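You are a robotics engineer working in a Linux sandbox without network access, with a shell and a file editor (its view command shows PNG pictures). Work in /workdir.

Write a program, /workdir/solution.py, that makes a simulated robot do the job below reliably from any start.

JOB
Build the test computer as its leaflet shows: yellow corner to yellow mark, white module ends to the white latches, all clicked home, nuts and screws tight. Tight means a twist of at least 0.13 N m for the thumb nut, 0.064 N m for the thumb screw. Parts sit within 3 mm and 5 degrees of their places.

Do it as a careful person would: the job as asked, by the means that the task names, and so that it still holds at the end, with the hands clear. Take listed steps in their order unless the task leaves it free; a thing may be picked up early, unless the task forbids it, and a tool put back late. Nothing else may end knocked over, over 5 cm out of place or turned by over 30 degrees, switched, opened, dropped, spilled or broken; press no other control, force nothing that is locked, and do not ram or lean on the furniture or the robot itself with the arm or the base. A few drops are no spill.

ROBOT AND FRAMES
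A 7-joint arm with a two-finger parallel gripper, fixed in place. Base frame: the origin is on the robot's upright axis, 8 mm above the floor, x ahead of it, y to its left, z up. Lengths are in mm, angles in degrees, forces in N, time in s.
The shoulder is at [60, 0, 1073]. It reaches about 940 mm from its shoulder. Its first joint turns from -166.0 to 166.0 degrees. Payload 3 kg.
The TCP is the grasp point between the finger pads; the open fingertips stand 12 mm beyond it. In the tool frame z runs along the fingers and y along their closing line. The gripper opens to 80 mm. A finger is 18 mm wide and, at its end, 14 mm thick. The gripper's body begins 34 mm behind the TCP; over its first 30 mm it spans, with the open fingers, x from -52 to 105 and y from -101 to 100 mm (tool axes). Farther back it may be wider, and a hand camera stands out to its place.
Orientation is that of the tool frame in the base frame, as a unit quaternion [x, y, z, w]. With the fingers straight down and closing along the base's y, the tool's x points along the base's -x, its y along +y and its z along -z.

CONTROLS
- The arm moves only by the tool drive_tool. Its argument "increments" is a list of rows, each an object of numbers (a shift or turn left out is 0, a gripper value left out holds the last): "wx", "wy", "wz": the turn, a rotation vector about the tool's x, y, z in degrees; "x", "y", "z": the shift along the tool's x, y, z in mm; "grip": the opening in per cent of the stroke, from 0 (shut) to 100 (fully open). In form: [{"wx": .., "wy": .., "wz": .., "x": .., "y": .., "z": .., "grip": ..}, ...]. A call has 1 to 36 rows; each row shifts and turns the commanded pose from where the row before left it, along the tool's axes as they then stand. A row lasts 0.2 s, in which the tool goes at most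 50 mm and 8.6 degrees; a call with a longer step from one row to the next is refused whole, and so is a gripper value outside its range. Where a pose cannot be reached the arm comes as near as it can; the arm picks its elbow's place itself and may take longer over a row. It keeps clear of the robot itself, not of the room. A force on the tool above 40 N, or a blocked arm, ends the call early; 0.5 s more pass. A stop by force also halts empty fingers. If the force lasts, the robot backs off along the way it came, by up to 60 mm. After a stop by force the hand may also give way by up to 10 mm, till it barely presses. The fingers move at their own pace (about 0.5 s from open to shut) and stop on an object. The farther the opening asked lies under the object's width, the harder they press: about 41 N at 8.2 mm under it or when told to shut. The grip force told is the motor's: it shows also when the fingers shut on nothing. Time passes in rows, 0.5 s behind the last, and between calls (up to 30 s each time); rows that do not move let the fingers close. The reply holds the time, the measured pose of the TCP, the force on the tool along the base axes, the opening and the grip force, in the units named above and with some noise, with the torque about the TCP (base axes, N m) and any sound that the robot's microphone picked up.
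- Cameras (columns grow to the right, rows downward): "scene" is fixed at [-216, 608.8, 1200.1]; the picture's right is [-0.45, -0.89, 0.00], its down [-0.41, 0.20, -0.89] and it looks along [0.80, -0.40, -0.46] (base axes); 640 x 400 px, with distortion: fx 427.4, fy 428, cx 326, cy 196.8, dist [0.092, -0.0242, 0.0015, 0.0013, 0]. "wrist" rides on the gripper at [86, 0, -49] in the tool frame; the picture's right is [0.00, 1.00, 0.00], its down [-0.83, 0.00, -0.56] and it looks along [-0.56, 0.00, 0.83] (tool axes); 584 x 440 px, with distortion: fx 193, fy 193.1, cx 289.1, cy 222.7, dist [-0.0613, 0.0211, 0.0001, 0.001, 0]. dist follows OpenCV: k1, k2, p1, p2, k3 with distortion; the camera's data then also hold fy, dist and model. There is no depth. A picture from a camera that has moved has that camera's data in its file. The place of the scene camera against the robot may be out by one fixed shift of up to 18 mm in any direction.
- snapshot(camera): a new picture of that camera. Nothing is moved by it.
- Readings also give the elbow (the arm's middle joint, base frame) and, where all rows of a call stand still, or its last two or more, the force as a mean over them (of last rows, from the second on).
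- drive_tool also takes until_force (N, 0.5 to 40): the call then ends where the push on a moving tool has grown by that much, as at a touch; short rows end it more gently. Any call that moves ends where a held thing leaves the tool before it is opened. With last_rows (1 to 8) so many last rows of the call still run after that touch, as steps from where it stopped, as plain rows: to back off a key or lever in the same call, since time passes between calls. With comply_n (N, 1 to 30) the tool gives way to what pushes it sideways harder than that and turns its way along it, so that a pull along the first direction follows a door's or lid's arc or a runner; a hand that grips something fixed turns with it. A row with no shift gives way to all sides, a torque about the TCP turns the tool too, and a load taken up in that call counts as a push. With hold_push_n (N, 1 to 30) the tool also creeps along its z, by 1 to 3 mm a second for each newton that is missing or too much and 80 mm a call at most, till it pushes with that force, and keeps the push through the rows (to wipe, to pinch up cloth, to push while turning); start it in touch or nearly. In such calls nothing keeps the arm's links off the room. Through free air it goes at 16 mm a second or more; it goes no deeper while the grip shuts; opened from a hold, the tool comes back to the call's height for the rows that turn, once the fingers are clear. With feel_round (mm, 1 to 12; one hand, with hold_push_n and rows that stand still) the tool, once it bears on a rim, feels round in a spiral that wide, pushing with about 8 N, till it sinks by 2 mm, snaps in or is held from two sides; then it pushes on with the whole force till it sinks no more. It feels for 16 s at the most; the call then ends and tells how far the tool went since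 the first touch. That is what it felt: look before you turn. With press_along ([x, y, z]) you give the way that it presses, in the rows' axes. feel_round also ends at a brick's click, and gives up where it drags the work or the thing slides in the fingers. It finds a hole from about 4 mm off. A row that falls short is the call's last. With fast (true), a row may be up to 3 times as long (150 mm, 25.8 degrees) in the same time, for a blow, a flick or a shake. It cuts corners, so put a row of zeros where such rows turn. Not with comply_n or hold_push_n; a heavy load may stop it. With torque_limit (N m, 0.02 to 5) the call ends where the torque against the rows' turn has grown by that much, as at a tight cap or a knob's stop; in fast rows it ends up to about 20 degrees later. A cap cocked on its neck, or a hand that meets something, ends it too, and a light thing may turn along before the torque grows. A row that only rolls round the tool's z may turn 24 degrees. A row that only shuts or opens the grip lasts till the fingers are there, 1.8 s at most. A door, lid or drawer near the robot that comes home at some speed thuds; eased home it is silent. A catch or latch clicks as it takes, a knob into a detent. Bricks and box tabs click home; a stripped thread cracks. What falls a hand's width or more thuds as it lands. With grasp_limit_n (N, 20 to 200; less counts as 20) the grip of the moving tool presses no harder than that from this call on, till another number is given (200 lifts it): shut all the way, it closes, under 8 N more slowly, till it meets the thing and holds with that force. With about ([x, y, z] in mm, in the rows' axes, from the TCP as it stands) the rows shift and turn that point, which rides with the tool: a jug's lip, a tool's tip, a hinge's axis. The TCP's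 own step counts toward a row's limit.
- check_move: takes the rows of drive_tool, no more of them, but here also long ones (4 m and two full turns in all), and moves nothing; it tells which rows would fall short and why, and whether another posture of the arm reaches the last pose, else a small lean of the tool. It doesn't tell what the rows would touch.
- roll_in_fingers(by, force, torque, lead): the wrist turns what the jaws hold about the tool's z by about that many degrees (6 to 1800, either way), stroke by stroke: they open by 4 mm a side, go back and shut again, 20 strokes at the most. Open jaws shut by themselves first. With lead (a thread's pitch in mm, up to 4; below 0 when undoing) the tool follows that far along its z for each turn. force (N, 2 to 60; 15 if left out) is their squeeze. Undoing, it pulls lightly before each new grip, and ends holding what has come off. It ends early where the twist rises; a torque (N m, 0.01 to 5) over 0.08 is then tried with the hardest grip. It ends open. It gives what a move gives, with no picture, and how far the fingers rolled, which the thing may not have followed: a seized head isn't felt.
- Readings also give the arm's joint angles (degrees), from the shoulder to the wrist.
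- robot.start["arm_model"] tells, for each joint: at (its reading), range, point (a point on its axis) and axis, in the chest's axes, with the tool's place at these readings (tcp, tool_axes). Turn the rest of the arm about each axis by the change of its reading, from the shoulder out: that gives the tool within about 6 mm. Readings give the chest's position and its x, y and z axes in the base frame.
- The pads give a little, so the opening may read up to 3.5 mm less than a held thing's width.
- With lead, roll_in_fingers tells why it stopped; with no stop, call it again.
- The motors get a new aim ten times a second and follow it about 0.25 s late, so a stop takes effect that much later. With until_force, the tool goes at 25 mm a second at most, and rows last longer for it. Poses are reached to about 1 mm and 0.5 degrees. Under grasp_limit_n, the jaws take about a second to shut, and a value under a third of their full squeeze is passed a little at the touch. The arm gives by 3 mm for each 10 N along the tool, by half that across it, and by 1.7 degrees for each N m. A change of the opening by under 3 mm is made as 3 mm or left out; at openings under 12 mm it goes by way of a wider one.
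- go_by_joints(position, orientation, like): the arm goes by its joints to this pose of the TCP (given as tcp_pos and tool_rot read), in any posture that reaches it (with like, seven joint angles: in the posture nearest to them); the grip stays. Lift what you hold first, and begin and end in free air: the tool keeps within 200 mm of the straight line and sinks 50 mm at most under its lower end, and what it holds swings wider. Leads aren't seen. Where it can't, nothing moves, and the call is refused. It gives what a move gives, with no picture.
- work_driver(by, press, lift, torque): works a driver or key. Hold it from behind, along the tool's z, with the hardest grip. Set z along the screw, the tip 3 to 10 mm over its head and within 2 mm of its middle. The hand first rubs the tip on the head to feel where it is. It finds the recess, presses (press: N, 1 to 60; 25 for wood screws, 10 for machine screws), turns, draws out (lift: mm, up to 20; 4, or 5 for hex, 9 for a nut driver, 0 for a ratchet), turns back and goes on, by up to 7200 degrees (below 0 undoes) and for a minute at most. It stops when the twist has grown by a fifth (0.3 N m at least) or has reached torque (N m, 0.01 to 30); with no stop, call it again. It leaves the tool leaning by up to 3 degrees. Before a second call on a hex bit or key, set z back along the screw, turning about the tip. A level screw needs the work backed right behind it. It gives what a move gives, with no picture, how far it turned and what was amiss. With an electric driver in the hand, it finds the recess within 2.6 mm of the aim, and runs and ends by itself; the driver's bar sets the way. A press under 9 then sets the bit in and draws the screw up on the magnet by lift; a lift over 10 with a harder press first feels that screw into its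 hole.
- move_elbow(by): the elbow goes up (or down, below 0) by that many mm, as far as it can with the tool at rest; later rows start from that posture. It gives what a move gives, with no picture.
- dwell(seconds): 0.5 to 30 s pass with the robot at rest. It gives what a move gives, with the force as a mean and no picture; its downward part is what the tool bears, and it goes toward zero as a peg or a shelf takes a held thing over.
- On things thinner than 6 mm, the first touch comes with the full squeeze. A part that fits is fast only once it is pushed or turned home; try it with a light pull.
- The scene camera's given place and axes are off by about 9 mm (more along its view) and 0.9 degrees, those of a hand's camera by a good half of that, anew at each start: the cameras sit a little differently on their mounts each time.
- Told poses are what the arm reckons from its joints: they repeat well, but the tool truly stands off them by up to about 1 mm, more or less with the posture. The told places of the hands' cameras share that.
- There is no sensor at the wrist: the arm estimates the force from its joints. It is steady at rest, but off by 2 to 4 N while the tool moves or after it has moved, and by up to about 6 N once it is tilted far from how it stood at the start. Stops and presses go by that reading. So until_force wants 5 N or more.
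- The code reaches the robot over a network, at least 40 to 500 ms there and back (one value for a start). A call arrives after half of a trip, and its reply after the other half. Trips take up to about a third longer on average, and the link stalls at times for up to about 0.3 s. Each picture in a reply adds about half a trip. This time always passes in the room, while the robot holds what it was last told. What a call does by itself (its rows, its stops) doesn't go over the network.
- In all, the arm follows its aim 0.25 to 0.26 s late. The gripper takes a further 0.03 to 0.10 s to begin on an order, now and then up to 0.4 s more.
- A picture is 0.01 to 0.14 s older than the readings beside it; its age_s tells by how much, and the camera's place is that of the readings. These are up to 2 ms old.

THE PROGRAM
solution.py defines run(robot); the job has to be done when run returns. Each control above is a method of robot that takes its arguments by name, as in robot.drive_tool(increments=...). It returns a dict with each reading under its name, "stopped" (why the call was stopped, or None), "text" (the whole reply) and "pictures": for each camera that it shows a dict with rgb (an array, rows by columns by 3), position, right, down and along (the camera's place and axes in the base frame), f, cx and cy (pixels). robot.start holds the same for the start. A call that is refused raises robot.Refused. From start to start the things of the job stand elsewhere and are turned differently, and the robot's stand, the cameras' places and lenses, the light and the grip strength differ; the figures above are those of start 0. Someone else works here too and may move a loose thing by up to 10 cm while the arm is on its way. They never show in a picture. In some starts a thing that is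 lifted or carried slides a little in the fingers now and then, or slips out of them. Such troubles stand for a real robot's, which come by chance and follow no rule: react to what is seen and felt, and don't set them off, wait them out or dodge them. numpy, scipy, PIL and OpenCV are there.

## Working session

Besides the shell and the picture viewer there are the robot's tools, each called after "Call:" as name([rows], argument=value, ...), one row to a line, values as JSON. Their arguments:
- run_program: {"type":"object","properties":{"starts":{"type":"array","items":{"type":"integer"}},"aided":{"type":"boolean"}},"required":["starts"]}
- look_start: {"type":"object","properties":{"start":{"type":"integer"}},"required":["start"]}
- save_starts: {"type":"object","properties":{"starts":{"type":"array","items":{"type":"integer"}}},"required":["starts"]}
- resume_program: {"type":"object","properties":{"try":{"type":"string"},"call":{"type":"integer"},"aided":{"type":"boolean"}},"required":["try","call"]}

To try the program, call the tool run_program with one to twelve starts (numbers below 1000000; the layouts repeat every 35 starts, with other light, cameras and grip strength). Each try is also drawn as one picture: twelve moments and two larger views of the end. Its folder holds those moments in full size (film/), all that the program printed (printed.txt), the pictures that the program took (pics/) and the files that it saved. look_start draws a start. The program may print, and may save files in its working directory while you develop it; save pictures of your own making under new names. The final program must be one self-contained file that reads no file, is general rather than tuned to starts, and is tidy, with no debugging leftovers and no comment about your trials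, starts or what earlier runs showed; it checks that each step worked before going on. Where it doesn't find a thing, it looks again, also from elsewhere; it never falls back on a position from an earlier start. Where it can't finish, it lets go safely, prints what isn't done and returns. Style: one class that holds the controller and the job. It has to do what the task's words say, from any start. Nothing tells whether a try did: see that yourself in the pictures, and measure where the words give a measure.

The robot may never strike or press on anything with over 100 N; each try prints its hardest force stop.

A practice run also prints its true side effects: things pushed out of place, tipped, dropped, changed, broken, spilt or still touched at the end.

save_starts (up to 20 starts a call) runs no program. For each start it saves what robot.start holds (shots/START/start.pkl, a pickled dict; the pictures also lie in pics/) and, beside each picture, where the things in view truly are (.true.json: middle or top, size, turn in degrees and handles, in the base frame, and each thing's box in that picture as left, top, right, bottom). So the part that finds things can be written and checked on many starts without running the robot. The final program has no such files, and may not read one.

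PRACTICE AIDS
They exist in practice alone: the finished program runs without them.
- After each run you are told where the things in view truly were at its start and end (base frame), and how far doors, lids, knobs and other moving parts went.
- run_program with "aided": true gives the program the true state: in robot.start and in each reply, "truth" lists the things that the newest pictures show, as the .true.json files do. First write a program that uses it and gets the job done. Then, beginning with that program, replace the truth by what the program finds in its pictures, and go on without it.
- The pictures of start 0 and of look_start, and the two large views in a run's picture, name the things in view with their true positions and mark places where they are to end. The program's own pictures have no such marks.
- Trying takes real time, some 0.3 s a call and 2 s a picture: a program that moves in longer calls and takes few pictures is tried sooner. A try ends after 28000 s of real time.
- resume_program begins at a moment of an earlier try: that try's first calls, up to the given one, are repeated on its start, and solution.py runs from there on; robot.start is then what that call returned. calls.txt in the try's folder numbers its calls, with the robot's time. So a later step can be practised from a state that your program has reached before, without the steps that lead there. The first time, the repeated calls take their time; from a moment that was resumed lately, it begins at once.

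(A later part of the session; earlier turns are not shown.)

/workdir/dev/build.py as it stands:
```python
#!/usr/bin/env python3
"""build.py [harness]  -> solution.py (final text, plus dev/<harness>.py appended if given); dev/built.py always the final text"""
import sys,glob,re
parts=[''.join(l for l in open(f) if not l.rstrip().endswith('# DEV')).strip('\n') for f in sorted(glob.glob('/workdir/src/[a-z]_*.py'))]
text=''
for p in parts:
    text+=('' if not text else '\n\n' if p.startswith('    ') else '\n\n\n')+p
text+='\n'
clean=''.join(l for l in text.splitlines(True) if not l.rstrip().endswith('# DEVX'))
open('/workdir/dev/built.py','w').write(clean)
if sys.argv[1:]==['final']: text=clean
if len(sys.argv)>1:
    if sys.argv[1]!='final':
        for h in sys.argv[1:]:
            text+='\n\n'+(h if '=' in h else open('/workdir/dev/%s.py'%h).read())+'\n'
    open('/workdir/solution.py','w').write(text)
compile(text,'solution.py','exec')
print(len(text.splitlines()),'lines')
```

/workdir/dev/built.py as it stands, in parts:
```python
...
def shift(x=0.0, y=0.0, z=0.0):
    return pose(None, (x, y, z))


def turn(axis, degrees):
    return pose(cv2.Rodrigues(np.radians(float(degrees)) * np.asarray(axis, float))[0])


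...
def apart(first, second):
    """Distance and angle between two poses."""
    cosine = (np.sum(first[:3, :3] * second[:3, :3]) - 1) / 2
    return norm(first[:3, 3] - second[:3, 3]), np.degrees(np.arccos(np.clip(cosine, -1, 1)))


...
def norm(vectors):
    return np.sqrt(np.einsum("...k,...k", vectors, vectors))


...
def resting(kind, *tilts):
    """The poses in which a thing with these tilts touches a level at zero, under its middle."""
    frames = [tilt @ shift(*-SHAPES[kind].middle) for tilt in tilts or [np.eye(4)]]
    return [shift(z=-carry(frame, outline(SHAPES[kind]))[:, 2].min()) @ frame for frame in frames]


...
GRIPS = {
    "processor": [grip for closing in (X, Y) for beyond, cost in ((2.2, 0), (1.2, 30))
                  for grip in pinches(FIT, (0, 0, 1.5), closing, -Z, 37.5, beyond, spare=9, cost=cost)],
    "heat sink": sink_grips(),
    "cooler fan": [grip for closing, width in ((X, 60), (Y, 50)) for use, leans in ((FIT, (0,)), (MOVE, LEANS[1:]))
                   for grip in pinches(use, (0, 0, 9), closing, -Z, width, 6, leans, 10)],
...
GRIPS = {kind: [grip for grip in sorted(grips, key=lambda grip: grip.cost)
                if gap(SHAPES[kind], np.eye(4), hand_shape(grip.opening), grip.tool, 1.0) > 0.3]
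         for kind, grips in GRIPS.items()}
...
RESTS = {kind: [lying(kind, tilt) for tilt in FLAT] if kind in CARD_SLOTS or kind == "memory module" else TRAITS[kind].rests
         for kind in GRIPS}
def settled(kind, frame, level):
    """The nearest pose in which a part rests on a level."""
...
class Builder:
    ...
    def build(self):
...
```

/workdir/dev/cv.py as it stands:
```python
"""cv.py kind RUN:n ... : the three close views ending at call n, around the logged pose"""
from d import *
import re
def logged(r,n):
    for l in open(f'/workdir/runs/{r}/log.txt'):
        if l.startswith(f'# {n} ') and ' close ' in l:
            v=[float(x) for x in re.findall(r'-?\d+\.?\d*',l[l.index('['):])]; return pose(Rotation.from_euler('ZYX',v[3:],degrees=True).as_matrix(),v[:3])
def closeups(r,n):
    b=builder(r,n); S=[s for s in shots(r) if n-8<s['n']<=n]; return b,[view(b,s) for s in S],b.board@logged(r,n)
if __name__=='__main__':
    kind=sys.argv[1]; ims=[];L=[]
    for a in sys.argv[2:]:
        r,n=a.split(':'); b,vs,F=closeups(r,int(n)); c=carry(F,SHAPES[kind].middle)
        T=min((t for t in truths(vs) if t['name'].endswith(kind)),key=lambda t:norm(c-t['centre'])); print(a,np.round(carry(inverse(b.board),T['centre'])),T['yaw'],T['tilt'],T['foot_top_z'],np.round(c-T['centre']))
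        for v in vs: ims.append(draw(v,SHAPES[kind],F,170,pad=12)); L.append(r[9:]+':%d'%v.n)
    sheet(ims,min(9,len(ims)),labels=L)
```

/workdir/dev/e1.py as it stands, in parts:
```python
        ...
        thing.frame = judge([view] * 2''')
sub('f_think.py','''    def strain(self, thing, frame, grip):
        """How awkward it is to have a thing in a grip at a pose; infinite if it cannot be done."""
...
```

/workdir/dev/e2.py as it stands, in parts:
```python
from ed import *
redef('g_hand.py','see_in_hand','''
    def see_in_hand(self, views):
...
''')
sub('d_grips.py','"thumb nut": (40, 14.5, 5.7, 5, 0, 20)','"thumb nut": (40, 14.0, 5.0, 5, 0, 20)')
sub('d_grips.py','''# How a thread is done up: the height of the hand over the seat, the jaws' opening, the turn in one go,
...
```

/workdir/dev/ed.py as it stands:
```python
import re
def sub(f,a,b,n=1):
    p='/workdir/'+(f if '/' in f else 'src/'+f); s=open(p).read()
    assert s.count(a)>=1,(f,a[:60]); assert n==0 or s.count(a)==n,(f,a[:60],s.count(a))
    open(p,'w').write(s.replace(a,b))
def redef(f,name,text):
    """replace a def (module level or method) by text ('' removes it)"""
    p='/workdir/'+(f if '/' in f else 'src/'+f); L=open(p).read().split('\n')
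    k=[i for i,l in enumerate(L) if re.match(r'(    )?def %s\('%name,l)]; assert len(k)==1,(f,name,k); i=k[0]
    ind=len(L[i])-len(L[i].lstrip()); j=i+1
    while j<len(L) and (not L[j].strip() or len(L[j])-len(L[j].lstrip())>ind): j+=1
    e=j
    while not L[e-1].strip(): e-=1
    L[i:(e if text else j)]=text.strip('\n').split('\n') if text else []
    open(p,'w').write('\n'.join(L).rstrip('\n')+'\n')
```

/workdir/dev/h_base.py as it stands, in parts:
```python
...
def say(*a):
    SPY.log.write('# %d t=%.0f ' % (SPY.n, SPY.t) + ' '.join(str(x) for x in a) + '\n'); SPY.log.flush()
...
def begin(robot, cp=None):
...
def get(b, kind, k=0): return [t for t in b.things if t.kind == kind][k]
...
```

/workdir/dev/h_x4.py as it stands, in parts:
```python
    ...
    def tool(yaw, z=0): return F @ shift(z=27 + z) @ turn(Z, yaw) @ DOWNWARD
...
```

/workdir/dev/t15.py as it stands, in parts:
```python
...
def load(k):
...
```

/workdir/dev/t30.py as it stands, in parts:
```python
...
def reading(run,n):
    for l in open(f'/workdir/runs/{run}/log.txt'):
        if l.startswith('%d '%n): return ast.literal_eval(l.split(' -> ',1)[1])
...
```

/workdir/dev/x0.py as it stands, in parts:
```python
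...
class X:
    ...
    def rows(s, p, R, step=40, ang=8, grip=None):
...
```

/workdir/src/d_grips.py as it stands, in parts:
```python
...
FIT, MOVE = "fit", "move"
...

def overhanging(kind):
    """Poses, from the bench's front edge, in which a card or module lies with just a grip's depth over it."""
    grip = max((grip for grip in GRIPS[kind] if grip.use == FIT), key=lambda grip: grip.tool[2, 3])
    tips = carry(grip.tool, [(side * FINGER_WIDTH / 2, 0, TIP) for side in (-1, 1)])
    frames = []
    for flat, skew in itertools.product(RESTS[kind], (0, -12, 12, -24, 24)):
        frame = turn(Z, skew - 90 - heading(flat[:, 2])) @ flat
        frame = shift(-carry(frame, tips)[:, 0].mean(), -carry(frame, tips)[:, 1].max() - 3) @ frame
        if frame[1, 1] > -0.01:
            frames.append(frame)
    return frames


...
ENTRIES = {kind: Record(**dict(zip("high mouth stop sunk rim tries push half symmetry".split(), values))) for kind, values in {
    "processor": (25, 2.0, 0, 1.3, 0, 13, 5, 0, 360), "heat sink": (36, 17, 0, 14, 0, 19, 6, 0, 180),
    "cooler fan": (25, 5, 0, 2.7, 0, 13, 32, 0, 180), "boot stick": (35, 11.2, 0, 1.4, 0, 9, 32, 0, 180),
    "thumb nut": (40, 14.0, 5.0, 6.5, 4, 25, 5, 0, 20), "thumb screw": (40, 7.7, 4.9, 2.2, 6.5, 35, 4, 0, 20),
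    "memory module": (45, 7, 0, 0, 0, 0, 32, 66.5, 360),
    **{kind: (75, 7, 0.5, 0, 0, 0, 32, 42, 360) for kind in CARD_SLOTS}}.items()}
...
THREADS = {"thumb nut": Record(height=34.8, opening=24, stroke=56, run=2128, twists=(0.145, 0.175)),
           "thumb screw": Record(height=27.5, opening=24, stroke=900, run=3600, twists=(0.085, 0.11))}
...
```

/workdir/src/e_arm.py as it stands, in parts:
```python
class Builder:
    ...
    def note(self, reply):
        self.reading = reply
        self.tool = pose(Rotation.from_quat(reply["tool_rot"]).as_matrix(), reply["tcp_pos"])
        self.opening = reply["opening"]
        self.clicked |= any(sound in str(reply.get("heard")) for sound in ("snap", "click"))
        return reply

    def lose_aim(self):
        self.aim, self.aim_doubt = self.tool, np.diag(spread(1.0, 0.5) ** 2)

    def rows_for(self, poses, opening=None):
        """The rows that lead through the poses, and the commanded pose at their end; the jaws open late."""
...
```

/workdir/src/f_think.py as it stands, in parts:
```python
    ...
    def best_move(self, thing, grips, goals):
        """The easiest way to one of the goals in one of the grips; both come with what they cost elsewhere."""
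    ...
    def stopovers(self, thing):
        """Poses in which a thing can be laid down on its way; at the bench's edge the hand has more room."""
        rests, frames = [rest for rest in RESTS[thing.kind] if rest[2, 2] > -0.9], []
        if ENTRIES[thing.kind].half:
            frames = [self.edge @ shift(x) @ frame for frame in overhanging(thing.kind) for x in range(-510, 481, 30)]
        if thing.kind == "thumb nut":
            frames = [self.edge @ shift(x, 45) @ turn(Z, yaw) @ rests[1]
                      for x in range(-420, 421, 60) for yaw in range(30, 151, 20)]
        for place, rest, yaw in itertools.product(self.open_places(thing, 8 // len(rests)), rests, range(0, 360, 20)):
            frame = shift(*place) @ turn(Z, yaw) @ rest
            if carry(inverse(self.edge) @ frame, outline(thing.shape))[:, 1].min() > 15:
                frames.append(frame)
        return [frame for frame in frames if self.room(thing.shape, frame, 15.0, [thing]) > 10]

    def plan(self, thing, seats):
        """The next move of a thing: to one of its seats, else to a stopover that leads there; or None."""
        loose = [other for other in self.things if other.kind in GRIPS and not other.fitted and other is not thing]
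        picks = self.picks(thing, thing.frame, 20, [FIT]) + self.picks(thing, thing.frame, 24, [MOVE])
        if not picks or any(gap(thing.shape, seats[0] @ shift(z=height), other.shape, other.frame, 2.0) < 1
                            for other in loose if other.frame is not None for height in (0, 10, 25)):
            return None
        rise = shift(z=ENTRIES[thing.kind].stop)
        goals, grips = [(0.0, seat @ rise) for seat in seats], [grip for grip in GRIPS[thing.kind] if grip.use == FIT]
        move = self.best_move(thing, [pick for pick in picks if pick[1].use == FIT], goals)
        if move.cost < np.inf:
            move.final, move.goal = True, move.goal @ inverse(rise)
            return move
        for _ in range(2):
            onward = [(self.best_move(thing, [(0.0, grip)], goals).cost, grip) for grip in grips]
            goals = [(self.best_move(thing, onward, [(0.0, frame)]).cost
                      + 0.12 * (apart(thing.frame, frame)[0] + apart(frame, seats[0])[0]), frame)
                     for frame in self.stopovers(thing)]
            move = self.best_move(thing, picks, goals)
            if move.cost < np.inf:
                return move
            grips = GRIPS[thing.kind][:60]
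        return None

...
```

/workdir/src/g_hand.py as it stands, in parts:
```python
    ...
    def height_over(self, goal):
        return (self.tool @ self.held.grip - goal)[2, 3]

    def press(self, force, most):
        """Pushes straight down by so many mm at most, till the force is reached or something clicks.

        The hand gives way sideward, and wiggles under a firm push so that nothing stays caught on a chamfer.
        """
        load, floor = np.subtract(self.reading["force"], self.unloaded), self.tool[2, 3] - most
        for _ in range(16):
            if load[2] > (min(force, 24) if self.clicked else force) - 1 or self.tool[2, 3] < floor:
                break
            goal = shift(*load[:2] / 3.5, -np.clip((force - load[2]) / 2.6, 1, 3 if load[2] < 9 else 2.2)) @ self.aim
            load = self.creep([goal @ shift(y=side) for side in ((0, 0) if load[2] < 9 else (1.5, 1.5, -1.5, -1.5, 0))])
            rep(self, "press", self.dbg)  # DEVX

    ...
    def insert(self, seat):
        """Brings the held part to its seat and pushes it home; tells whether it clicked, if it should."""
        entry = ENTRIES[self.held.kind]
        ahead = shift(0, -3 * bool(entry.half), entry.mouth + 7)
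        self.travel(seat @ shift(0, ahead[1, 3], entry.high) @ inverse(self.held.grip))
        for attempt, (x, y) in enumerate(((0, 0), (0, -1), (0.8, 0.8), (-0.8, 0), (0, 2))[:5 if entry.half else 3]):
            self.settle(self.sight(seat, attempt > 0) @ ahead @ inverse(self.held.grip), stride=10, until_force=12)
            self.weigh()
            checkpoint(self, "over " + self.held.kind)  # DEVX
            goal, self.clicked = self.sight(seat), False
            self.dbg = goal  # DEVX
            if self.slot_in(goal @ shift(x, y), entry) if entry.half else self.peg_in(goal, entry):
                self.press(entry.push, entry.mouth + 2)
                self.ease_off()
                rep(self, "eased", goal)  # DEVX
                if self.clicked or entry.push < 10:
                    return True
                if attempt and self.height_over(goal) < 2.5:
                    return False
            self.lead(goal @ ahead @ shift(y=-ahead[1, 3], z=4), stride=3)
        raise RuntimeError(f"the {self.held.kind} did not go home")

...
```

```bash
cd /workdir/dev; export OMP_NUM_THREADS=1 OPENBLAS_NUM_THREADS=1; cat h_full.py; cat > e4.py <<'E'
from ed import *
sub('d_grips.py','"boot stick": (35, 11.2, 0, 1.4, 0, 9, 32, 0, 180)','"boot stick": (35, 10.4, 0, 1.2, 3.5, 13, 32, 0, 180)')
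sub('f_think.py','''        if ENTRIES[thing.kind].half:
            frames = [self.edge''','''        if on_its_head(thing):
            rests = resting(thing.kind, turn(Y, 115))
        elif ENTRIES[thing.kind].half:
            frames = [self.edge''')
sub('f_think.py','''        if thing.kind == "thumb nut":
''','''        elif thing.kind == "thumb nut":
''')
sub('f_think.py','''        picks = self.picks(thing, thing.frame, 20, [FIT])''','''        if on_its_head(thing):
            thing.frame = max((thing.frame @ turn(Z, yaw) for yaw in range(0, 360, 20)),
                              key=lambda frame: sum(1 / cost for cost, _ in self.picks(thing, frame, 3)))
        picks = self.picks(thing, thing.frame, 20, [FIT])''')
sub('d_grips.py','''def overhanging(kind):''','''def on_its_head(thing):
    return thing.kind in THREADS and thing.frame[2, 2] < -0.7


def overhanging(kind):''')
sub('g_hand.py','''        load, floor = np.subtract(self.reading["force"], self.unloaded), self.tool[2, 3] - most
        for _ in range(16):
            if load[2] > (min(force, 24) if self.clicked else force) - 1 or self.tool[2, 3] < floor:
''','''        load, start = np.subtract(self.reading["force"], self.unloaded), self.tool[:3, 3]
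        for _ in range(16):
            gone = start - self.tool[:3, 3]
            if load[2] > (min(force, 24) if self.clicked else force) - 1 or gone[2] > most or norm(gone[:2]) > 4.5:
''')
sub('g_hand.py','if attempt and self.height_over(goal) < 2.5:','if attempt and self.height_over(goal) < 2.5 and norm((self.tool @ self.held.grip - goal)[:2, 3]) < 3:')
E
python3 e4.py; cat > h_drop.py <<'E'
P_DROP = 0.4
def run(robot):
    b = begin(robot); rng = np.random.default_rng(int(robot.start['pictures']['wrist']['rgb'].sum()) % 99991)
    real_drive, real_travel, real_fit = b.drive, b.travel, b.fit_parts
    st = Record(armed=False, failed=[])
    def travel(goal, opening=None):
        t = b.held
        if t and not getattr(t, 'dropped', 0):
            t.dropped = 1; st.armed = rng.random() < P_DROP * {'memory module': 0.6, 'thumb screw': 0.8}.get(t.kind, 1.1)
        try: real_travel(goal, opening)
        finally: st.armed = False
    def drive(poses, opening=None, **o):
        if not st.armed: return real_drive(poses, opening, **o)
        st.armed = False; rows, _ = b.rows_for(poses[:36]); k = int(rng.uniform(0, max(1, len(rows) - 4))); rows = rows[:k + 3]
        rows[k]['grip'] = min(100, (b.opening + 7) / 0.8)
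        b.note(b.robot.drive_tool(increments=rows)); b.note(b.robot.drive_tool(increments=[{'grip': 0}] * 3)); b.lose_aim()
        raise RuntimeError('TEST DROP')
    def fit_parts(step):
        try: real_fit(step)
        except LookupError as e:
            say('FAILED', e); print('FAILED', e)
            if step and step[0][0] in ('processor', 'heat sink'): b.todo[1][:] = b.todo[2][:] = b.todo[3][:] = []
    b.drive, b.travel, b.fit_parts = drive, travel, fit_parts
    try: b.build()
    except Exception: say('CRASH', traceback.format_exc()); print(traceback.format_exc())
    say('END', b.todo)
E
cd ..; python3 dev/build.py h_base h_drop; cd dev; python3 t43.py | cut -c1-150; free -m
```

```text
def run(robot):
    b = begin(robot); b.build(); say('END', b.todo)
2299 lines
fit True [1] 0.1
fit True [4] 0.2
fit True [1] 0.1
fit True [2] 0.1
True [1] 0.1
035_start49 86 1.68 [ 88.8 -36.3   3.9] ypr [-14.4  13.7   0.8] 1
   (np.float64(204.9431221343943), 'fit', '[ 0.   0.  12.3] ypr [180.   0. 180.]')
035_start49 95 0.11 [180.4 -39.9  -1. ] ypr [-53.9  -0.   -0. ] 1
   None
035_start45 1177 1.16 [-230.4  -22.3    2.6] ypr [ -68.1   -0.  -180. ] 2
   None
035_start45 1207 1.03 [-291.9  185.6    2.3] ypr [ -9.1  -0.  180. ] 1
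   None
035_start45 1042 0.9 [-227.5  183.5  -15.7] ypr [-53.3  90.  130.3] 1
   (np.float64(67.82129524326243), 'fit', '[-9.1  0.  21.6] ypr [180.  41. 180.]')
               total        used        free      shared  buff/cache   available
Mem:            3984         380        3056          13         802        3604
Swap:              0           0           0
```

```bash
cd /workdir/dev; export OMP_NUM_THREADS=1 OPENBLAS_NUM_THREADS=1; cat > e4.py <<'E'
from ed import *
sub('f_think.py','self.best_move(thing, onward, [(0.0, frame)]).cost','self.best_move(thing, onward, [(0.0, settled(thing.kind, frame, self.bench))]).cost')
E
python3 e4.py; cd ..; python3 dev/build.py h_base h_drop; cd dev; python3 t43.py | tail -6 | cut -c1-150; python3 -c "
from d import *
for k in GRIPS:
    fr=[shift(5,7)@turn(Z,y)@r for r in RESTS[k] for y in (20,200)]+(overhanging(k) if ENTRIES[k].half else [])
    print(k,np.max([apart(f,settled(k,f,0)) for f in fr],0),end='; ')
"; timeout 500 python3 t15.py 0 17 27 23 4 | cut -c1-300
```

```text
2299 lines
035_start45 1177 1.16 [-230.4  -22.3    2.6] ypr [ -68.1   -0.  -180. ] 2
   (np.float64(324.1283666777957), 'move', '[-8.7  0.   9. ] ypr [ 0. 35.  0.]')
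035_start45 1207 1.03 [-291.9  185.6    2.3] ypr [ -9.1  -0.  180. ] 1
   (np.float64(226.4023636788747), 'move', '[-8.7  0.   9. ] ypr [ 0. 35.  0.]')
035_start45 1042 0.9 [-227.5  183.5  -15.7] ypr [-53.3  90.  130.3] 2
   (np.float64(67.82129524326243), 'fit', '[-9.1  0.  21.6] ypr [180.  41. 180.]')
processor [0. 0.]; heat sink [0. 0.]; cooler fan [0. 0.]; memory module [0. 0.]; boot stick [0. 0.]; thumb nut [0. 0.]; thumb screw [0. 0.]; sound card [0. 0.]; network card [0. 0.]; graphics card [0. 0.]; 0 gra=31 sou=35 net>280[y19 @-282,-163] net=155 44s
27 gra=52 SHOVE(card [46  0] op62 c209) SHOVE(card [-40  23] op52 c279) sou=136 net>509[y77 @-252,-162] net=164 175s
23 hea>441 sou=30 (graphics  room 2.6) gra=74 net=71 SHOVE(screw [-46   0] op69 c203) scr>375 162smultiprocessing.pool.RemoteTraceback: 
"""
Traceback (most recent call last):
  File "/workdir/dev/t15.py", line 34, in job
    m=not s and next((m for m in (b.plan(t,b.seats(t.kind,places[t.kind])) for t in T) if m),None)
                ~~~~^^^^^^^^^^^^^^^^^^^^^^^^^^^^^^^^^^^^^^^^^^^^^^^^^^^^^^^^^^^^^^^^^^^^^^^^^^^^^^
  File "/workdir/dev/t15.py", line 34, in <genexpr>
    m=not s and next((m for m in (b.plan(t,b.seats(t.kind,places[t.kind])) for t in T) if m),None)
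                                 ^^^^^^^^^^^^^^^^^^^^^^^^^^^^^^^^^^^^^^^^^^^^^^^^^^^^^
  File "/workdir/dev/t15.py", line 34, in <genexpr>
    m=not s and next((m for m in (b.plan(t,b.seats(t.kind,places[t.kind])) for t in T) if m),None)
                                           ~~~~~~~^^^^^^^^^^^^^^^^^^^^^^^
  File "/workdir/dev/built.py", line 2057, in seats
    seat = self.base_of(kind).frame @ shift(*np.subtract(place, SINK_SEAT))
           ~~~~~~~~~~~~~~~~~~~~~~~~~^~~~~~~~~~~~~~~~~~~~~~~~~~~~~~~~~~~~~~~
ValueError: matmul: Input operand 0 does not have enough dimensions (has 0, gufunc core with signature (n?,k),(k,m?)->(n?,m?) requires 1)
"""

The above exception was the direct cause of the following exception:

Traceback (most recent call last):
  File "/workdir/dev/t15.py", line 45, in <module>
    if __name__=='__main__': Pool(2).map(job,[int(a) for a in sys.argv[1:]] or sorted({*FULL,*OLD}),1)
                             ~~~~~~~~~~~^^^^^^^^^^^^^^^^^^^^^^^^^^^^^^^^^^^^^^^^^^^^^^^^^^^^^^^^^^^^^^
ValueError: matmul: Input operand 0 does not have enough dimensions (has 0, gufunc core with signature (n?,k),(k,m?)->(n?,m?) requires 1)
```

```bash
cd /workdir; cp -r src bak/src_036
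```

```text
(no output)
```

Call:
run_program(starts=[46,47,48,50,51,53,54,55,57,59], aided=true)

```text
start 46: the program ran to its end; ended at 8001 s after 4517 calls; force stops 3, the hardest at 147 N; side effects: none; picture: runs/036_start46/film.png
truly, at the start (base frame, mm): processor middle [574.0, 71.0, 754.0], turned -58.0 degrees; heat sink middle [910.0, 244.0, 760.0], turned -104.0 degrees; thumb nut middle [721.0, 371.0, 748.0], turned -118.0 degrees; thumb nut middle [869.0, 23.0, 748.0], turned 127.0 degrees; cooler fan middle [699.0, 42.0, 747.0], turned -50.0 degrees; long memory module middle [695.0, 260.0, 764.0], turned -37.0 degrees; long memory module middle [716.0, 244.0, 764.0], turned -37.0 degrees; long memory module middle [736.0, 229.0, 764.0], turned -37.0 degrees; long memory module middle [757.0, 213.0, 764.0], turned -37.0 degrees; graphics card middle [373.0, 576.0, 780.0], turned -50.0 degrees; network card middle [353.0, 617.0, 780.0], turned -50.0 degrees; sound card middle [320.0, 648.0, 780.0], turned -50.0 degrees; thumb screw middle [296.0, 477.0, 746.0], turned 144.0 degrees; thumb screw middle [84.0, 465.0, 746.0], turned 23.0 degrees; thumb screw middle [199.0, 510.0, 746.0], turned 99.0 degrees; boot stick middle [642.0, 141.0, 767.0], turned -32.0 degrees
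truly, at the end (base frame, mm): processor middle [515.0, 287.0, 767.0], turned -37.0 degrees; heat sink middle [514.0, 288.0, 789.0], turned -37.0 degrees; thumb nut middle [546.0, 329.0, 791.0], turned 57.0 degrees; thumb nut middle [484.0, 246.0, 791.0], turned -107.0 degrees; cooler fan middle [644.0, 162.0, 765.0], turned -9.0 degrees; long memory module middle [465.0, 325.0, 783.0], turned -37.0 degrees; long memory module middle [594.0, 309.0, 785.0], turned -37.0 degrees; long memory module middle [679.0, -33.0, 742.0], turned 56.0 degrees; long memory module middle [649.0, 246.0, 748.0], turned 143.0 degrees; graphics card middle [460.0, 408.0, 799.0], turned -37.0 degrees; network card middle [437.0, 439.0, 799.0], turned -37.0 degrees; sound card middle [402.0, 459.0, 799.0], turned -37.0 degrees; thumb screw middle [444.0, 515.0, 838.0], turned 20.0 degrees; thumb screw middle [476.0, 491.0, 838.0], turned 173.0 degrees; thumb screw middle [508.0, 467.0, 838.0], turned 133.0 degrees; boot stick middle [640.0, 136.0, 767.0], turned -28.0 degrees
FAILED the cooler fan was not found
FAILED too many tries; last mishap: stopped in row 5: the held thing left the tool; the commanded pose is now the measured one
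FAILED the boot stick was not found

start 47: the program ran to its end; ended at 3870 s after 1638 calls; force stops 0; side effects: pc screw on the floor; picture: runs/036_start47/film.png
truly, at the start (base frame, mm): processor middle [531.0, 191.0, 754.0], turned -44.0 degrees; heat sink middle [775.0, 316.0, 759.0], turned -32.0 degrees; thumb nut middle [656.0, 196.0, 747.0], turned 20.0 degrees; thumb nut middle [635.0, 95.0, 747.0], turned -18.0 degrees; cooler fan middle [700.0, 131.0, 746.0], turned -116.0 degrees; long memory module middle [563.0, 334.0, 763.0], turned -29.0 degrees; long memory module middle [585.0, 321.0, 763.0], turned -29.0 degrees; long memory module middle [608.0, 308.0, 763.0], turned -29.0 degrees; long memory module middle [631.0, 295.0, 763.0], turned -29.0 degrees; graphics card middle [318.0, 693.0, 779.0], turned -44.0 degrees; network card middle [66.0, 544.0, 746.0], turned -111.0 degrees; sound card middle [258.0, 759.0, 779.0], turned -44.0 degrees; thumb screw middle [108.0, 641.0, 745.0], turned -75.0 degrees; thumb screw middle [240.0, 359.0, 745.0], turned -156.0 degrees; thumb screw middle [163.0, 429.0, 745.0], turned 94.0 degrees; boot stick middle [605.0, 154.0, 766.0], turned -49.0 degrees
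truly, at the end (base frame, mm): processor middle [515.0, 302.0, 748.0], turned 151.0 degrees; heat sink middle [775.0, 316.0, 759.0], turned -32.0 degrees; thumb nut middle [656.0, 196.0, 747.0], turned 20.0 degrees; thumb nut middle [635.0, 95.0, 747.0], turned -18.0 degrees; cooler fan middle [700.0, 131.0, 746.0], turned -116.0 degrees; long memory module middle [491.0, 380.0, 782.0], turned -37.0 degrees; long memory module middle [392.0, 454.0, 782.0], turned -37.0 degrees; long memory module middle [509.0, 367.0, 782.0], turned -37.0 degrees; long memory module middle [374.0, 467.0, 782.0], turned -37.0 degrees; graphics card middle [222.0, 535.0, 749.0], turned 38.0 degrees; network card middle [174.0, 416.0, 744.0], turned -40.0 degrees; sound card middle [329.0, 589.0, 798.0], turned -37.0 degrees; thumb screw middle [370.0, 645.0, 837.0], turned -38.0 degrees; thumb screw middle [262.0, 376.0, 751.0], turned -126.0 degrees; boot stick middle [385.0, 341.0, 787.0], turned 143.0 degrees; mainboard test frame middle [406.0, 461.0, 785.0], turned -37.0 degrees
FAILED the processor was not found
FAILED too many tries; last mishap: stopped in row 3: the force on the tool changed by as much as was asked; the commanded pose now lies on the row's line, as far along as the tool got
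FAILED the thumb screw cannot be reached

start 48: the program ran to its end; ended at 3793 s after 2044 calls; force stops 0; side effects: none; picture: runs/036_start48/film.png
truly, at the start (base frame, mm): processor middle [614.0, -59.0, 756.0], turned -80.0 degrees; heat sink middle [858.0, -47.0, 762.0], turned -59.0 degrees; thumb nut middle [758.0, -117.0, 750.0], turned -115.0 degrees; thumb nut middle [858.0, 157.0, 750.0], turned 102.0 degrees; cooler fan middle [794.0, -177.0, 749.0], turned 149.0 degrees; long memory module middle [717.0, 64.0, 766.0], turned -54.0 degrees; long memory module middle [732.0, 43.0, 766.0], turned -54.0 degrees; long memory module middle [747.0, 22.0, 766.0], turned -54.0 degrees; long memory module middle [763.0, 1.0, 766.0], turned -54.0 degrees; graphics card middle [500.0, 480.0, 782.0], turned -55.0 degrees; network card middle [483.0, 523.0, 781.0], turned -55.0 degrees; sound card middle [588.0, 665.0, 747.0], turned 135.0 degrees; thumb screw middle [364.0, 443.0, 748.0], turned 153.0 degrees; thumb screw middle [418.0, 157.0, 748.0], turned -97.0 degrees; thumb screw middle [407.0, 368.0, 748.0], turned -26.0 degrees; boot stick middle [663.0, -104.0, 768.0], turned -52.0 degrees
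truly, at the end (base frame, mm): heat sink middle [590.0, 180.0, 791.0], turned -55.0 degrees; thumb nut middle [547.0, 151.0, 793.0], turned 106.0 degrees; thumb nut middle [632.0, 211.0, 793.0], turned 63.0 degrees; cooler fan middle [590.0, 180.0, 815.0], turned -55.0 degrees; long memory module middle [553.0, 232.0, 785.0], turned -55.0 degrees; long memory module middle [541.0, 250.0, 785.0], turned -55.0 degrees; long memory module middle [625.0, 130.0, 785.0], turned -55.0 degrees; long memory module middle [586.0, 25.0, 744.0], turned -66.0 degrees; graphics card middle [575.0, 312.0, 800.0], turned -55.0 degrees; network card middle [563.0, 350.0, 800.0], turned -55.0 degrees; sound card middle [535.0, 379.0, 801.0], turned -55.0 degrees; thumb screw middle [638.0, 354.0, 840.0], turned 164.0 degrees; thumb screw middle [615.0, 387.0, 840.0], turned -49.0 degrees; thumb screw middle [592.0, 419.0, 840.0], turned -50.0 degrees; boot stick middle [512.0, 126.0, 790.0], turned -55.0 degrees; mainboard test frame middle [569.0, 234.0, 787.0], turned -55.0 degrees
truly, parts that move: mailer right inner wall turns from 90 (shut) to 0 (open) degrees: -0 at the start, -0 to -0 on the way, -0 at the end; mailer right front ear turns from 90 (shut) to 0 (open) degrees: -0 at the start, -0 to -0 on the way, -0 at the end; mailer right wall top turns from 90 (shut) to 0 (open) degrees: -0 at the start, -0 to -0 on the way, -0 at the end
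FAILED the memory module was not found

start 50: the program ran to its end; ended at 3757 s after 2076 calls; force stops 8, the hardest at 156 N; side effects: pc memory on the floor; picture: runs/036_start50/film.png
truly, at the start (base frame, mm): processor middle [575.0, 192.0, 746.0], turned -58.0 degrees; heat sink middle [878.0, 243.0, 752.0], turned 81.0 degrees; thumb nut middle [501.0, 113.0, 740.0], turned 26.0 degrees; thumb nut middle [761.0, 120.0, 740.0], turned 59.0 degrees; cooler fan middle [609.0, -27.0, 739.0], turned 133.0 degrees; long memory module middle [663.0, 301.0, 756.0], turned -54.0 degrees; long memory module middle [679.0, 280.0, 756.0], turned -54.0 degrees; long memory module middle [694.0, 259.0, 756.0], turned -54.0 degrees; long memory module middle [709.0, 238.0, 756.0], turned -54.0 degrees; graphics card middle [350.0, 652.0, 772.0], turned -29.0 degrees; network card middle [316.0, 683.0, 772.0], turned -29.0 degrees; sound card middle [274.0, 701.0, 772.0], turned -29.0 degrees; thumb screw middle [262.0, 499.0, 738.0], turned -153.0 degrees; thumb screw middle [72.0, 522.0, 738.0], turned 44.0 degrees; thumb screw middle [109.0, 466.0, 738.0], turned -142.0 degrees; boot stick middle [536.0, 22.0, 759.0], turned -49.0 degrees
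truly, at the end (base frame, mm): heat sink middle [458.0, 308.0, 781.0], turned 135.0 degrees; thumb nut middle [420.0, 272.0, 783.0], turned -69.0 degrees; thumb nut middle [494.0, 345.0, 783.0], turned -169.0 degrees; cooler fan middle [458.0, 308.0, 805.0], turned -45.0 degrees; long memory module middle [501.0, 264.0, 775.0], turned -45.0 degrees; long memory module middle [413.0, 352.0, 775.0], turned -45.0 degrees; long memory module middle [398.0, 368.0, 775.0], turned -45.0 degrees; graphics card middle [421.0, 436.0, 791.0], turned -45.0 degrees; network card middle [403.0, 470.0, 791.0], turned -45.0 degrees; sound card middle [371.0, 495.0, 791.0], turned -45.0 degrees; thumb screw middle [477.0, 487.0, 830.0], turned 11.0 degrees; thumb screw middle [449.0, 516.0, 830.0], turned -13.0 degrees; thumb screw middle [421.0, 544.0, 830.0], turned 9.0 degrees; boot stick middle [390.0, 242.0, 780.0], turned 135.0 degrees; mainboard test frame middle [428.0, 357.0, 777.0], turned -45.0 degrees; processor rest middle [575.0, 192.0, 738.0], turned -58.0 degrees
FAILED the memory module was not found

start 51: the program ran to its end; ended at 2342 s after 1356 calls; force stops 0; side effects: none; picture: runs/036_start51/film.png
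truly, at the start (base frame, mm): processor middle [550.0, 113.0, 746.0], turned -39.0 degrees; heat sink middle [800.0, 179.0, 751.0], turned -49.0 degrees; thumb nut middle [648.0, 147.0, 740.0], turned -101.0 degrees; thumb nut middle [389.0, 182.0, 740.0], turned -44.0 degrees; cooler fan middle [752.0, 28.0, 739.0], turned 171.0 degrees; long memory module middle [679.0, 307.0, 756.0], turned -37.0 degrees; long memory module middle [700.0, 292.0, 756.0], turned -37.0 degrees; long memory module middle [721.0, 276.0, 756.0], turned -37.0 degrees; long memory module middle [741.0, 260.0, 756.0], turned -37.0 degrees; graphics card middle [306.0, 559.0, 771.0], turned -39.0 degrees; network card middle [131.0, 381.0, 737.0], turned -59.0 degrees; sound card middle [268.0, 738.0, 736.0], turned 144.0 degrees; thumb screw middle [53.0, 559.0, 738.0], turned 16.0 degrees; thumb screw middle [207.0, 515.0, 738.0], turned 163.0 degrees; thumb screw middle [282.0, 461.0, 738.0], turned -62.0 degrees; boot stick middle [610.0, 197.0, 758.0], turned -24.0 degrees
truly, at the end (base frame, mm): processor middle [542.0, 162.0, 735.0], turned -54.0 degrees; heat sink middle [800.0, 179.0, 751.0], turned -49.0 degrees; thumb nut middle [648.0, 147.0, 740.0], turned -101.0 degrees; thumb nut middle [389.0, 182.0, 740.0], turned -44.0 degrees; cooler fan middle [752.0, 28.0, 739.0], turned 171.0 degrees; long memory module middle [438.0, 342.0, 775.0], turned -39.0 degrees; long memory module middle [421.0, 356.0, 775.0], turned -39.0 degrees; long memory module middle [491.0, 337.0, 772.0], turned 130.0 degrees; long memory module middle [534.0, 263.0, 775.0], turned -39.0 degrees; graphics card middle [437.0, 426.0, 790.0], turned -39.0 degrees; network card middle [415.0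, 458.0, 790.0], turned -39.0 degrees; sound card middle [381.0, 480.0, 790.0], turned -40.0 degrees; thumb screw middle [456.0, 508.0, 830.0], turned -6.0 degrees; thumb screw middle [487.0, 483.0, 830.0], turned 111.0 degrees; thumb screw middle [425.0, 533.0, 829.0], turned 28.0 degrees; boot stick middle [426.0, 229.0, 780.0], turned 141.0 degrees
FAILED the processor cannot be reached
FAILED the memory module was not found

start 53: the program ran to its end; ended at 3493 s after 1546 calls; force stops 0; side effects: none; picture: runs/036_start53/film.png
truly, at the start (base frame, mm): processor middle [321.0, -424.0, 758.0], turned -107.0 degrees; heat sink middle [570.0, -676.0, 763.0], turned -57.0 degrees; thumb nut middle [438.0, -513.0, 752.0], turned -101.0 degrees; thumb nut middle [259.0, -399.0, 752.0], turned -103.0 degrees; cooler fan middle [290.0, -595.0, 751.0], turned -154.0 degrees; long memory module middle [575.0, -482.0, 768.0], turned -105.0 degrees; long memory module middle [569.0, -507.0, 768.0], turned -105.0 degrees; long memory module middle [562.0, -532.0, 768.0], turned -105.0 degrees; long memory module middle [556.0, -557.0, 768.0], turned -105.0 degrees; graphics card middle [641.0, -12.0, 783.0], turned -96.0 degrees; network card middle [656.0, 31.0, 783.0], turned -96.0 degrees; sound card middle [616.0, -53.0, 754.0], turned -106.0 degrees; thumb screw middle [425.0, 62.0, 750.0], turned -94.0 degrees; thumb screw middle [443.0, 171.0, 750.0], turned 147.0 degrees; thumb screw middle [484.0, -29.0, 750.0], turned -172.0 degrees; boot stick middle [381.0, -440.0, 770.0], turned -93.0 degrees
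truly, at the end (base frame, mm): heat sink middle [465.0, -294.0, 793.0], turned 76.0 degrees; thumb nut middle [414.0, -282.0, 794.0], turned -173.0 degrees; thumb nut middle [515.0, -308.0, 794.0], turned -49.0 degrees; cooler fan middle [465.0, -294.0, 816.0], turned 76.0 degrees; long memory module middle [450.0, -355.0, 787.0], turned -104.0 degrees; long memory module middle [533.0, -440.0, 752.0], turned -104.0 degrees; long memory module middle [480.0, -235.0, 787.0], turned -104.0 degrees; long memory module middle [485.0, -213.0, 787.0], turned -104.0 degrees; graphics card middle [555.0, -198.0, 802.0], turned -104.0 degrees; network card middle [575.0, -164.0, 802.0], turned -104.0 degrees; sound card middle [579.0, -124.0, 802.0], turned -104.0 degrees; thumb screw middle [647.0, -141.0, 841.0], turned -65.0 degrees; thumb screw middle [628.0, -219.0, 841.0], turned -50.0 degrees; thumb screw middle [638.0, -180.0, 841.0], turned -41.0 degrees; boot stick middle [343.0, -145.0, 747.0], turned -103.0 degrees; mainboard test frame middle [492.0, -245.0, 789.0], turned -104.0 degrees
truly, parts that move: mailer right inner wall turns from 90 (shut) to 0 (open) degrees: -0 at the start, -0 to -0 on the way, -0 at the end; mailer right front ear turns from 90 (shut) to 0 (open) degrees: -0 at the start, -0 to -0 on the way, -0 at the end
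FAILED the memory module cannot be reached
FAILED the boot stick cannot be reached

start 54: the program ran to its end; ended at 3278 s after 1706 calls; force stops 2, the hardest at 40 N; side effects: none; picture: runs/036_start54/film.png
truly, at the start (base frame, mm): processor middle [551.0, 37.0, 747.0], turned -69.0 degrees; heat sink middle [800.0, -53.0, 752.0], turned 148.0 degrees; thumb nut middle [500.0, -6.0, 740.0], turned 137.0 degrees; thumb nut middle [707.0, -114.0, 740.0], turned -75.0 degrees; cooler fan middle [660.0, 19.0, 739.0], turned -54.0 degrees; long memory module middle [732.0, 194.0, 756.0], turned -45.0 degrees; long memory module middle [750.0, 176.0, 756.0], turned -45.0 degrees; long memory module middle [768.0, 157.0, 756.0], turned -45.0 degrees; long memory module middle [787.0, 139.0, 756.0], turned -45.0 degrees; graphics card middle [322.0, 511.0, 772.0], turned -55.0 degrees; network card middle [221.0, 274.0, 742.0], turned -135.0 degrees; sound card middle [312.0, 614.0, 745.0], turned 35.0 degrees; thumb screw middle [297.0, 401.0, 738.0], turned -157.0 degrees; thumb screw middle [144.0, 538.0, 738.0], turned -55.0 degrees; thumb screw middle [412.0, 510.0, 738.0], turned 29.0 degrees; boot stick middle [606.0, -59.0, 759.0], turned -63.0 degrees
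truly, at the end (base frame, mm): processor middle [504.0, 229.0, 759.0], turned -44.0 degrees; heat sink middle [628.0, 163.0, 756.0], turned 136.0 degrees; thumb nut middle [500.0, -6.0, 740.0], turned 137.0 degrees; thumb nut middle [707.0, -114.0, 740.0], turned -75.0 degrees; cooler fan middle [660.0, 19.0, 739.0], turned -54.0 degrees; long memory module middle [548.0, 186.0, 775.0], turned -44.0 degrees; long memory module middle [564.0, 170.0, 775.0], turned -44.0 degrees; long memory module middle [444.0, 288.0, 775.0], turned -44.0 degrees; long memory module middle [460.0, 272.0, 775.0], turned -44.0 degrees; graphics card middle [466.0, 356.0, 791.0], turned -44.0 degrees; network card middle [481.0, 201.0, 783.0], turned 107.0 degrees; sound card middle [415.0, 414.0, 791.0], turned -45.0 degrees; thumb screw middle [484.0, 438.0, 830.0], turned -116.0 degrees; thumb screw middle [464.0, 464.0, 830.0], turned 6.0 degrees; boot stick middle [438.0, 161.0, 780.0], turned 136.0 degrees; mainboard test frame middle [474.0, 277.0, 778.0], turned -44.0 degrees
FAILED the heat sink was not found
FAILED the network card was not found
FAILED the thumb screw cannot be reached

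start 55: the program ran to its end; ended at 4743 s after 2725 calls; force stops 3, the hardest at 40 N; side effects: none; picture: runs/036_start55/film.png
truly, at the start (base frame, mm): processor middle [591.0, 100.0, 763.0], turned -73.0 degrees; heat sink middle [905.0, 75.0, 768.0], turned 107.0 degrees; thumb nut middle [791.0, 16.0, 757.0], turned -150.0 degrees; thumb nut middle [806.0, 229.0, 757.0], turned 138.0 degrees; cooler fan middle [679.0, -14.0, 756.0], turned 127.0 degrees; long memory module middle [692.0, 169.0, 773.0], turned -54.0 degrees; long memory module middle [707.0, 148.0, 773.0], turned -54.0 degrees; long memory module middle [722.0, 127.0, 773.0], turned -54.0 degrees; long memory module middle [737.0, 105.0, 773.0], turned -54.0 degrees; graphics card middle [431.0, 521.0, 772.0], turned -144.0 degrees; network card middle [333.0, 631.0, 760.0], turned 124.0 degrees; sound card middle [407.0, 641.0, 788.0], turned -56.0 degrees; thumb screw middle [214.0, 511.0, 755.0], turned 131.0 degrees; thumb screw middle [293.0, 423.0, 755.0], turned -53.0 degrees; thumb screw middle [244.0, 451.0, 755.0], turned -133.0 degrees; boot stick middle [567.0, 23.0, 775.0], turned -70.0 degrees
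truly, at the end (base frame, mm): heat sink middle [553.0, 266.0, 798.0], turned 124.0 degrees; thumb nut middle [509.0, 238.0, 799.0], turned -126.0 degrees; thumb nut middle [595.0, 296.0, 799.0], turned 58.0 degrees; cooler fan middle [554.0, 267.0, 821.0], turned 124.0 degrees; long memory module middle [505.0, 336.0, 792.0], turned -56.0 degrees; long memory module middle [630.0, 172.0, 758.0], turned 124.0 degrees; long memory module middle [518.0, 318.0, 792.0], turned -56.0 degrees; long memory module middle [587.0, 215.0, 792.0], turned -56.0 degrees; graphics card middle [541.0, 398.0, 807.0], turned -56.0 degrees; network card middle [529.0, 436.0, 807.0], turned -56.0 degrees; sound card middle [503.0, 466.0, 807.0], turned -56.0 degrees; thumb screw middle [605.0, 439.0, 846.0], turned -109.0 degrees; thumb screw middle [583.0, 472.0, 847.0], turned 9.0 degrees; thumb screw middle [560.0, 505.0, 846.0], turned -46.0 degrees; boot stick middle [473.0, 214.0, 797.0], turned 124.0 degrees; mainboard test frame middle [533.0, 320.0, 794.0], turned -56.0 degrees
truly, parts that move: mailer right inner wall turns from 90 (shut) to 0 (open) degrees: -0 at the start, -0 to -0 on the way, -0 at the end
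FAILED too many tries; last mishap: stopped in row 6: the force on the tool passed its limit at 40 N (the readings are from after the stop); the commanded pose is now the measured one
FAILED the memory module cannot be reached

start 57: the program ran to its end; ended at 5468 s after 3598 calls; force stops 1, the hardest at 53 N; side effects: none; picture: runs/036_start57/film.png
truly, at the start (base frame, mm): processor middle [570.0, 193.0, 754.0], turned -61.0 degrees; heat sink middle [809.0, 272.0, 759.0], turned 80.0 degrees; thumb nut middle [695.0, 190.0, 748.0], turned -93.0 degrees; thumb nut middle [433.0, 227.0, 748.0], turned -43.0 degrees; cooler fan middle [770.0, 165.0, 747.0], turned 159.0 degrees; long memory module middle [645.0, 376.0, 763.0], turned -37.0 degrees; long memory module middle [666.0, 361.0, 763.0], turned -37.0 degrees; long memory module middle [687.0, 345.0, 763.0], turned -37.0 degrees; long memory module middle [707.0, 329.0, 763.0], turned -37.0 degrees; graphics card middle [272.0, 655.0, 779.0], turned -17.0 degrees; network card middle [233.0, 678.0, 779.0], turned -17.0 degrees; sound card middle [188.0, 687.0, 779.0], turned -17.0 degrees; thumb screw middle [217.0, 535.0, 746.0], turned 152.0 degrees; thumb screw middle [285.0, 544.0, 746.0], turned 147.0 degrees; thumb screw middle [345.0, 641.0, 746.0], turned -127.0 degrees; boot stick middle [650.0, 139.0, 766.0], turned -59.0 degrees
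truly, at the end (base frame, mm): processor middle [580.0, 188.0, 750.0], turned -90.0 degrees; heat sink middle [809.0, 272.0, 759.0], turned 80.0 degrees; thumb nut middle [695.0, 190.0, 748.0], turned -93.0 degrees; thumb nut middle [433.0, 227.0, 748.0], turned -43.0 degrees; cooler fan middle [770.0, 165.0, 747.0], turned 159.0 degrees; long memory module middle [454.0, 422.0, 766.0], turned 144.0 degrees; long memory module middle [408.0, 437.0, 782.0], turned -35.0 degrees; long memory module middle [527.0, 353.0, 783.0], turned -35.0 degrees; long memory module middle [545.0, 340.0, 782.0], turned -35.0 degrees; graphics card middle [420.0, 508.0, 798.0], turned -35.0 degrees; network card middle [395.0, 539.0, 798.0], turned -35.0 degrees; sound card middle [327.0, 604.0, 750.0], turned -20.0 degrees; thumb screw middle [176.0, 436.0, 751.0], turned 162.0 degrees; thumb screw middle [400.0, 614.0, 842.0], turned -22.0 degrees; boot stick middle [422.0, 311.0, 788.0], turned 145.0 degrees; mainboard test frame middle [440.0, 432.0, 785.0], turned -35.0 degrees
truly, parts that move: mailer right inner wall turns from 90 (shut) to 0 (open) degrees: -0 at the start, -0 to -0 on the way, -0 at the end
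FAILED the processor was not found
FAILED the sound card was not found
FAILED too many tries; last mishap: the thumb screw was not gripped

start 59: the program ran to its end; ended at 3595 s after 1824 calls; force stops 0; side effects: none; picture: runs/036_start59/film.png
truly, at the start (base frame, mm): processor middle [540.0, -24.0, 753.0], turned -58.0 degrees; heat sink middle [872.0, -2.0, 759.0], turned -132.0 degrees; thumb nut middle [667.0, -16.0, 753.0], turned -50.0 degrees; thumb nut middle [655.0, -175.0, 747.0], turned 143.0 degrees; cooler fan middle [752.0, -154.0, 746.0], turned -16.0 degrees; long memory module middle [720.0, 134.0, 763.0], turned -54.0 degrees; long memory module middle [735.0, 112.0, 763.0], turned -54.0 degrees; long memory module middle [750.0, 91.0, 763.0], turned -54.0 degrees; long memory module middle [765.0, 70.0, 763.0], turned -54.0 degrees; graphics card middle [385.0, 373.0, 753.0], turned 129.0 degrees; network card middle [378.0, 504.0, 779.0], turned -52.0 degrees; sound card middle [347.0, 537.0, 779.0], turned -52.0 degrees; thumb screw middle [381.0, 637.0, 745.0], turned 17.0 degrees; thumb screw middle [301.0, 401.0, 745.0], turned -28.0 degrees; thumb screw middle [178.0, 353.0, 745.0], turned -92.0 degrees; boot stick middle [648.0, -100.0, 766.0], turned -69.0 degrees
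truly, at the end (base frame, mm): heat sink middle [523.0, 166.0, 788.0], turned -50.0 degrees; thumb nut middle [484.0, 132.0, 790.0], turned -52.0 degrees; thumb nut middle [563.0, 199.0, 790.0], turned -19.0 degrees; cooler fan middle [523.0, 166.0, 812.0], turned 130.0 degrees; long memory module middle [484.0, 213.0, 782.0], turned -50.0 degrees; long memory module middle [578.0, 101.0, 783.0], turned -50.0 degrees; long memory module middle [470.0, 230.0, 782.0], turned -50.0 degrees; long memory module middle [563.0, 118.0, 782.0], turned -50.0 degrees; graphics card middle [499.0, 295.0, 798.0], turned -50.0 degrees; network card middle [484.0, 331.0, 798.0], turned -50.0 degrees; sound card middle [454.0, 359.0, 798.0], turned -50.0 degrees; thumb screw middle [559.0, 342.0, 837.0], turned -49.0 degrees; thumb screw middle [533.0, 373.0, 837.0], turned 5.0 degrees; thumb screw middle [507.0, 403.0, 837.0], turned -28.0 degrees; boot stick middle [451.0, 105.0, 787.0], turned 130.0 degrees; mainboard test frame middle [499.0, 217.0, 784.0], turned -50.0 degrees
truly, parts that move: mailer right inner wall turns from 90 (shut) to 0 (open) degrees: -0 at the start, -0 to -0 on the way, -0 at the end
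```

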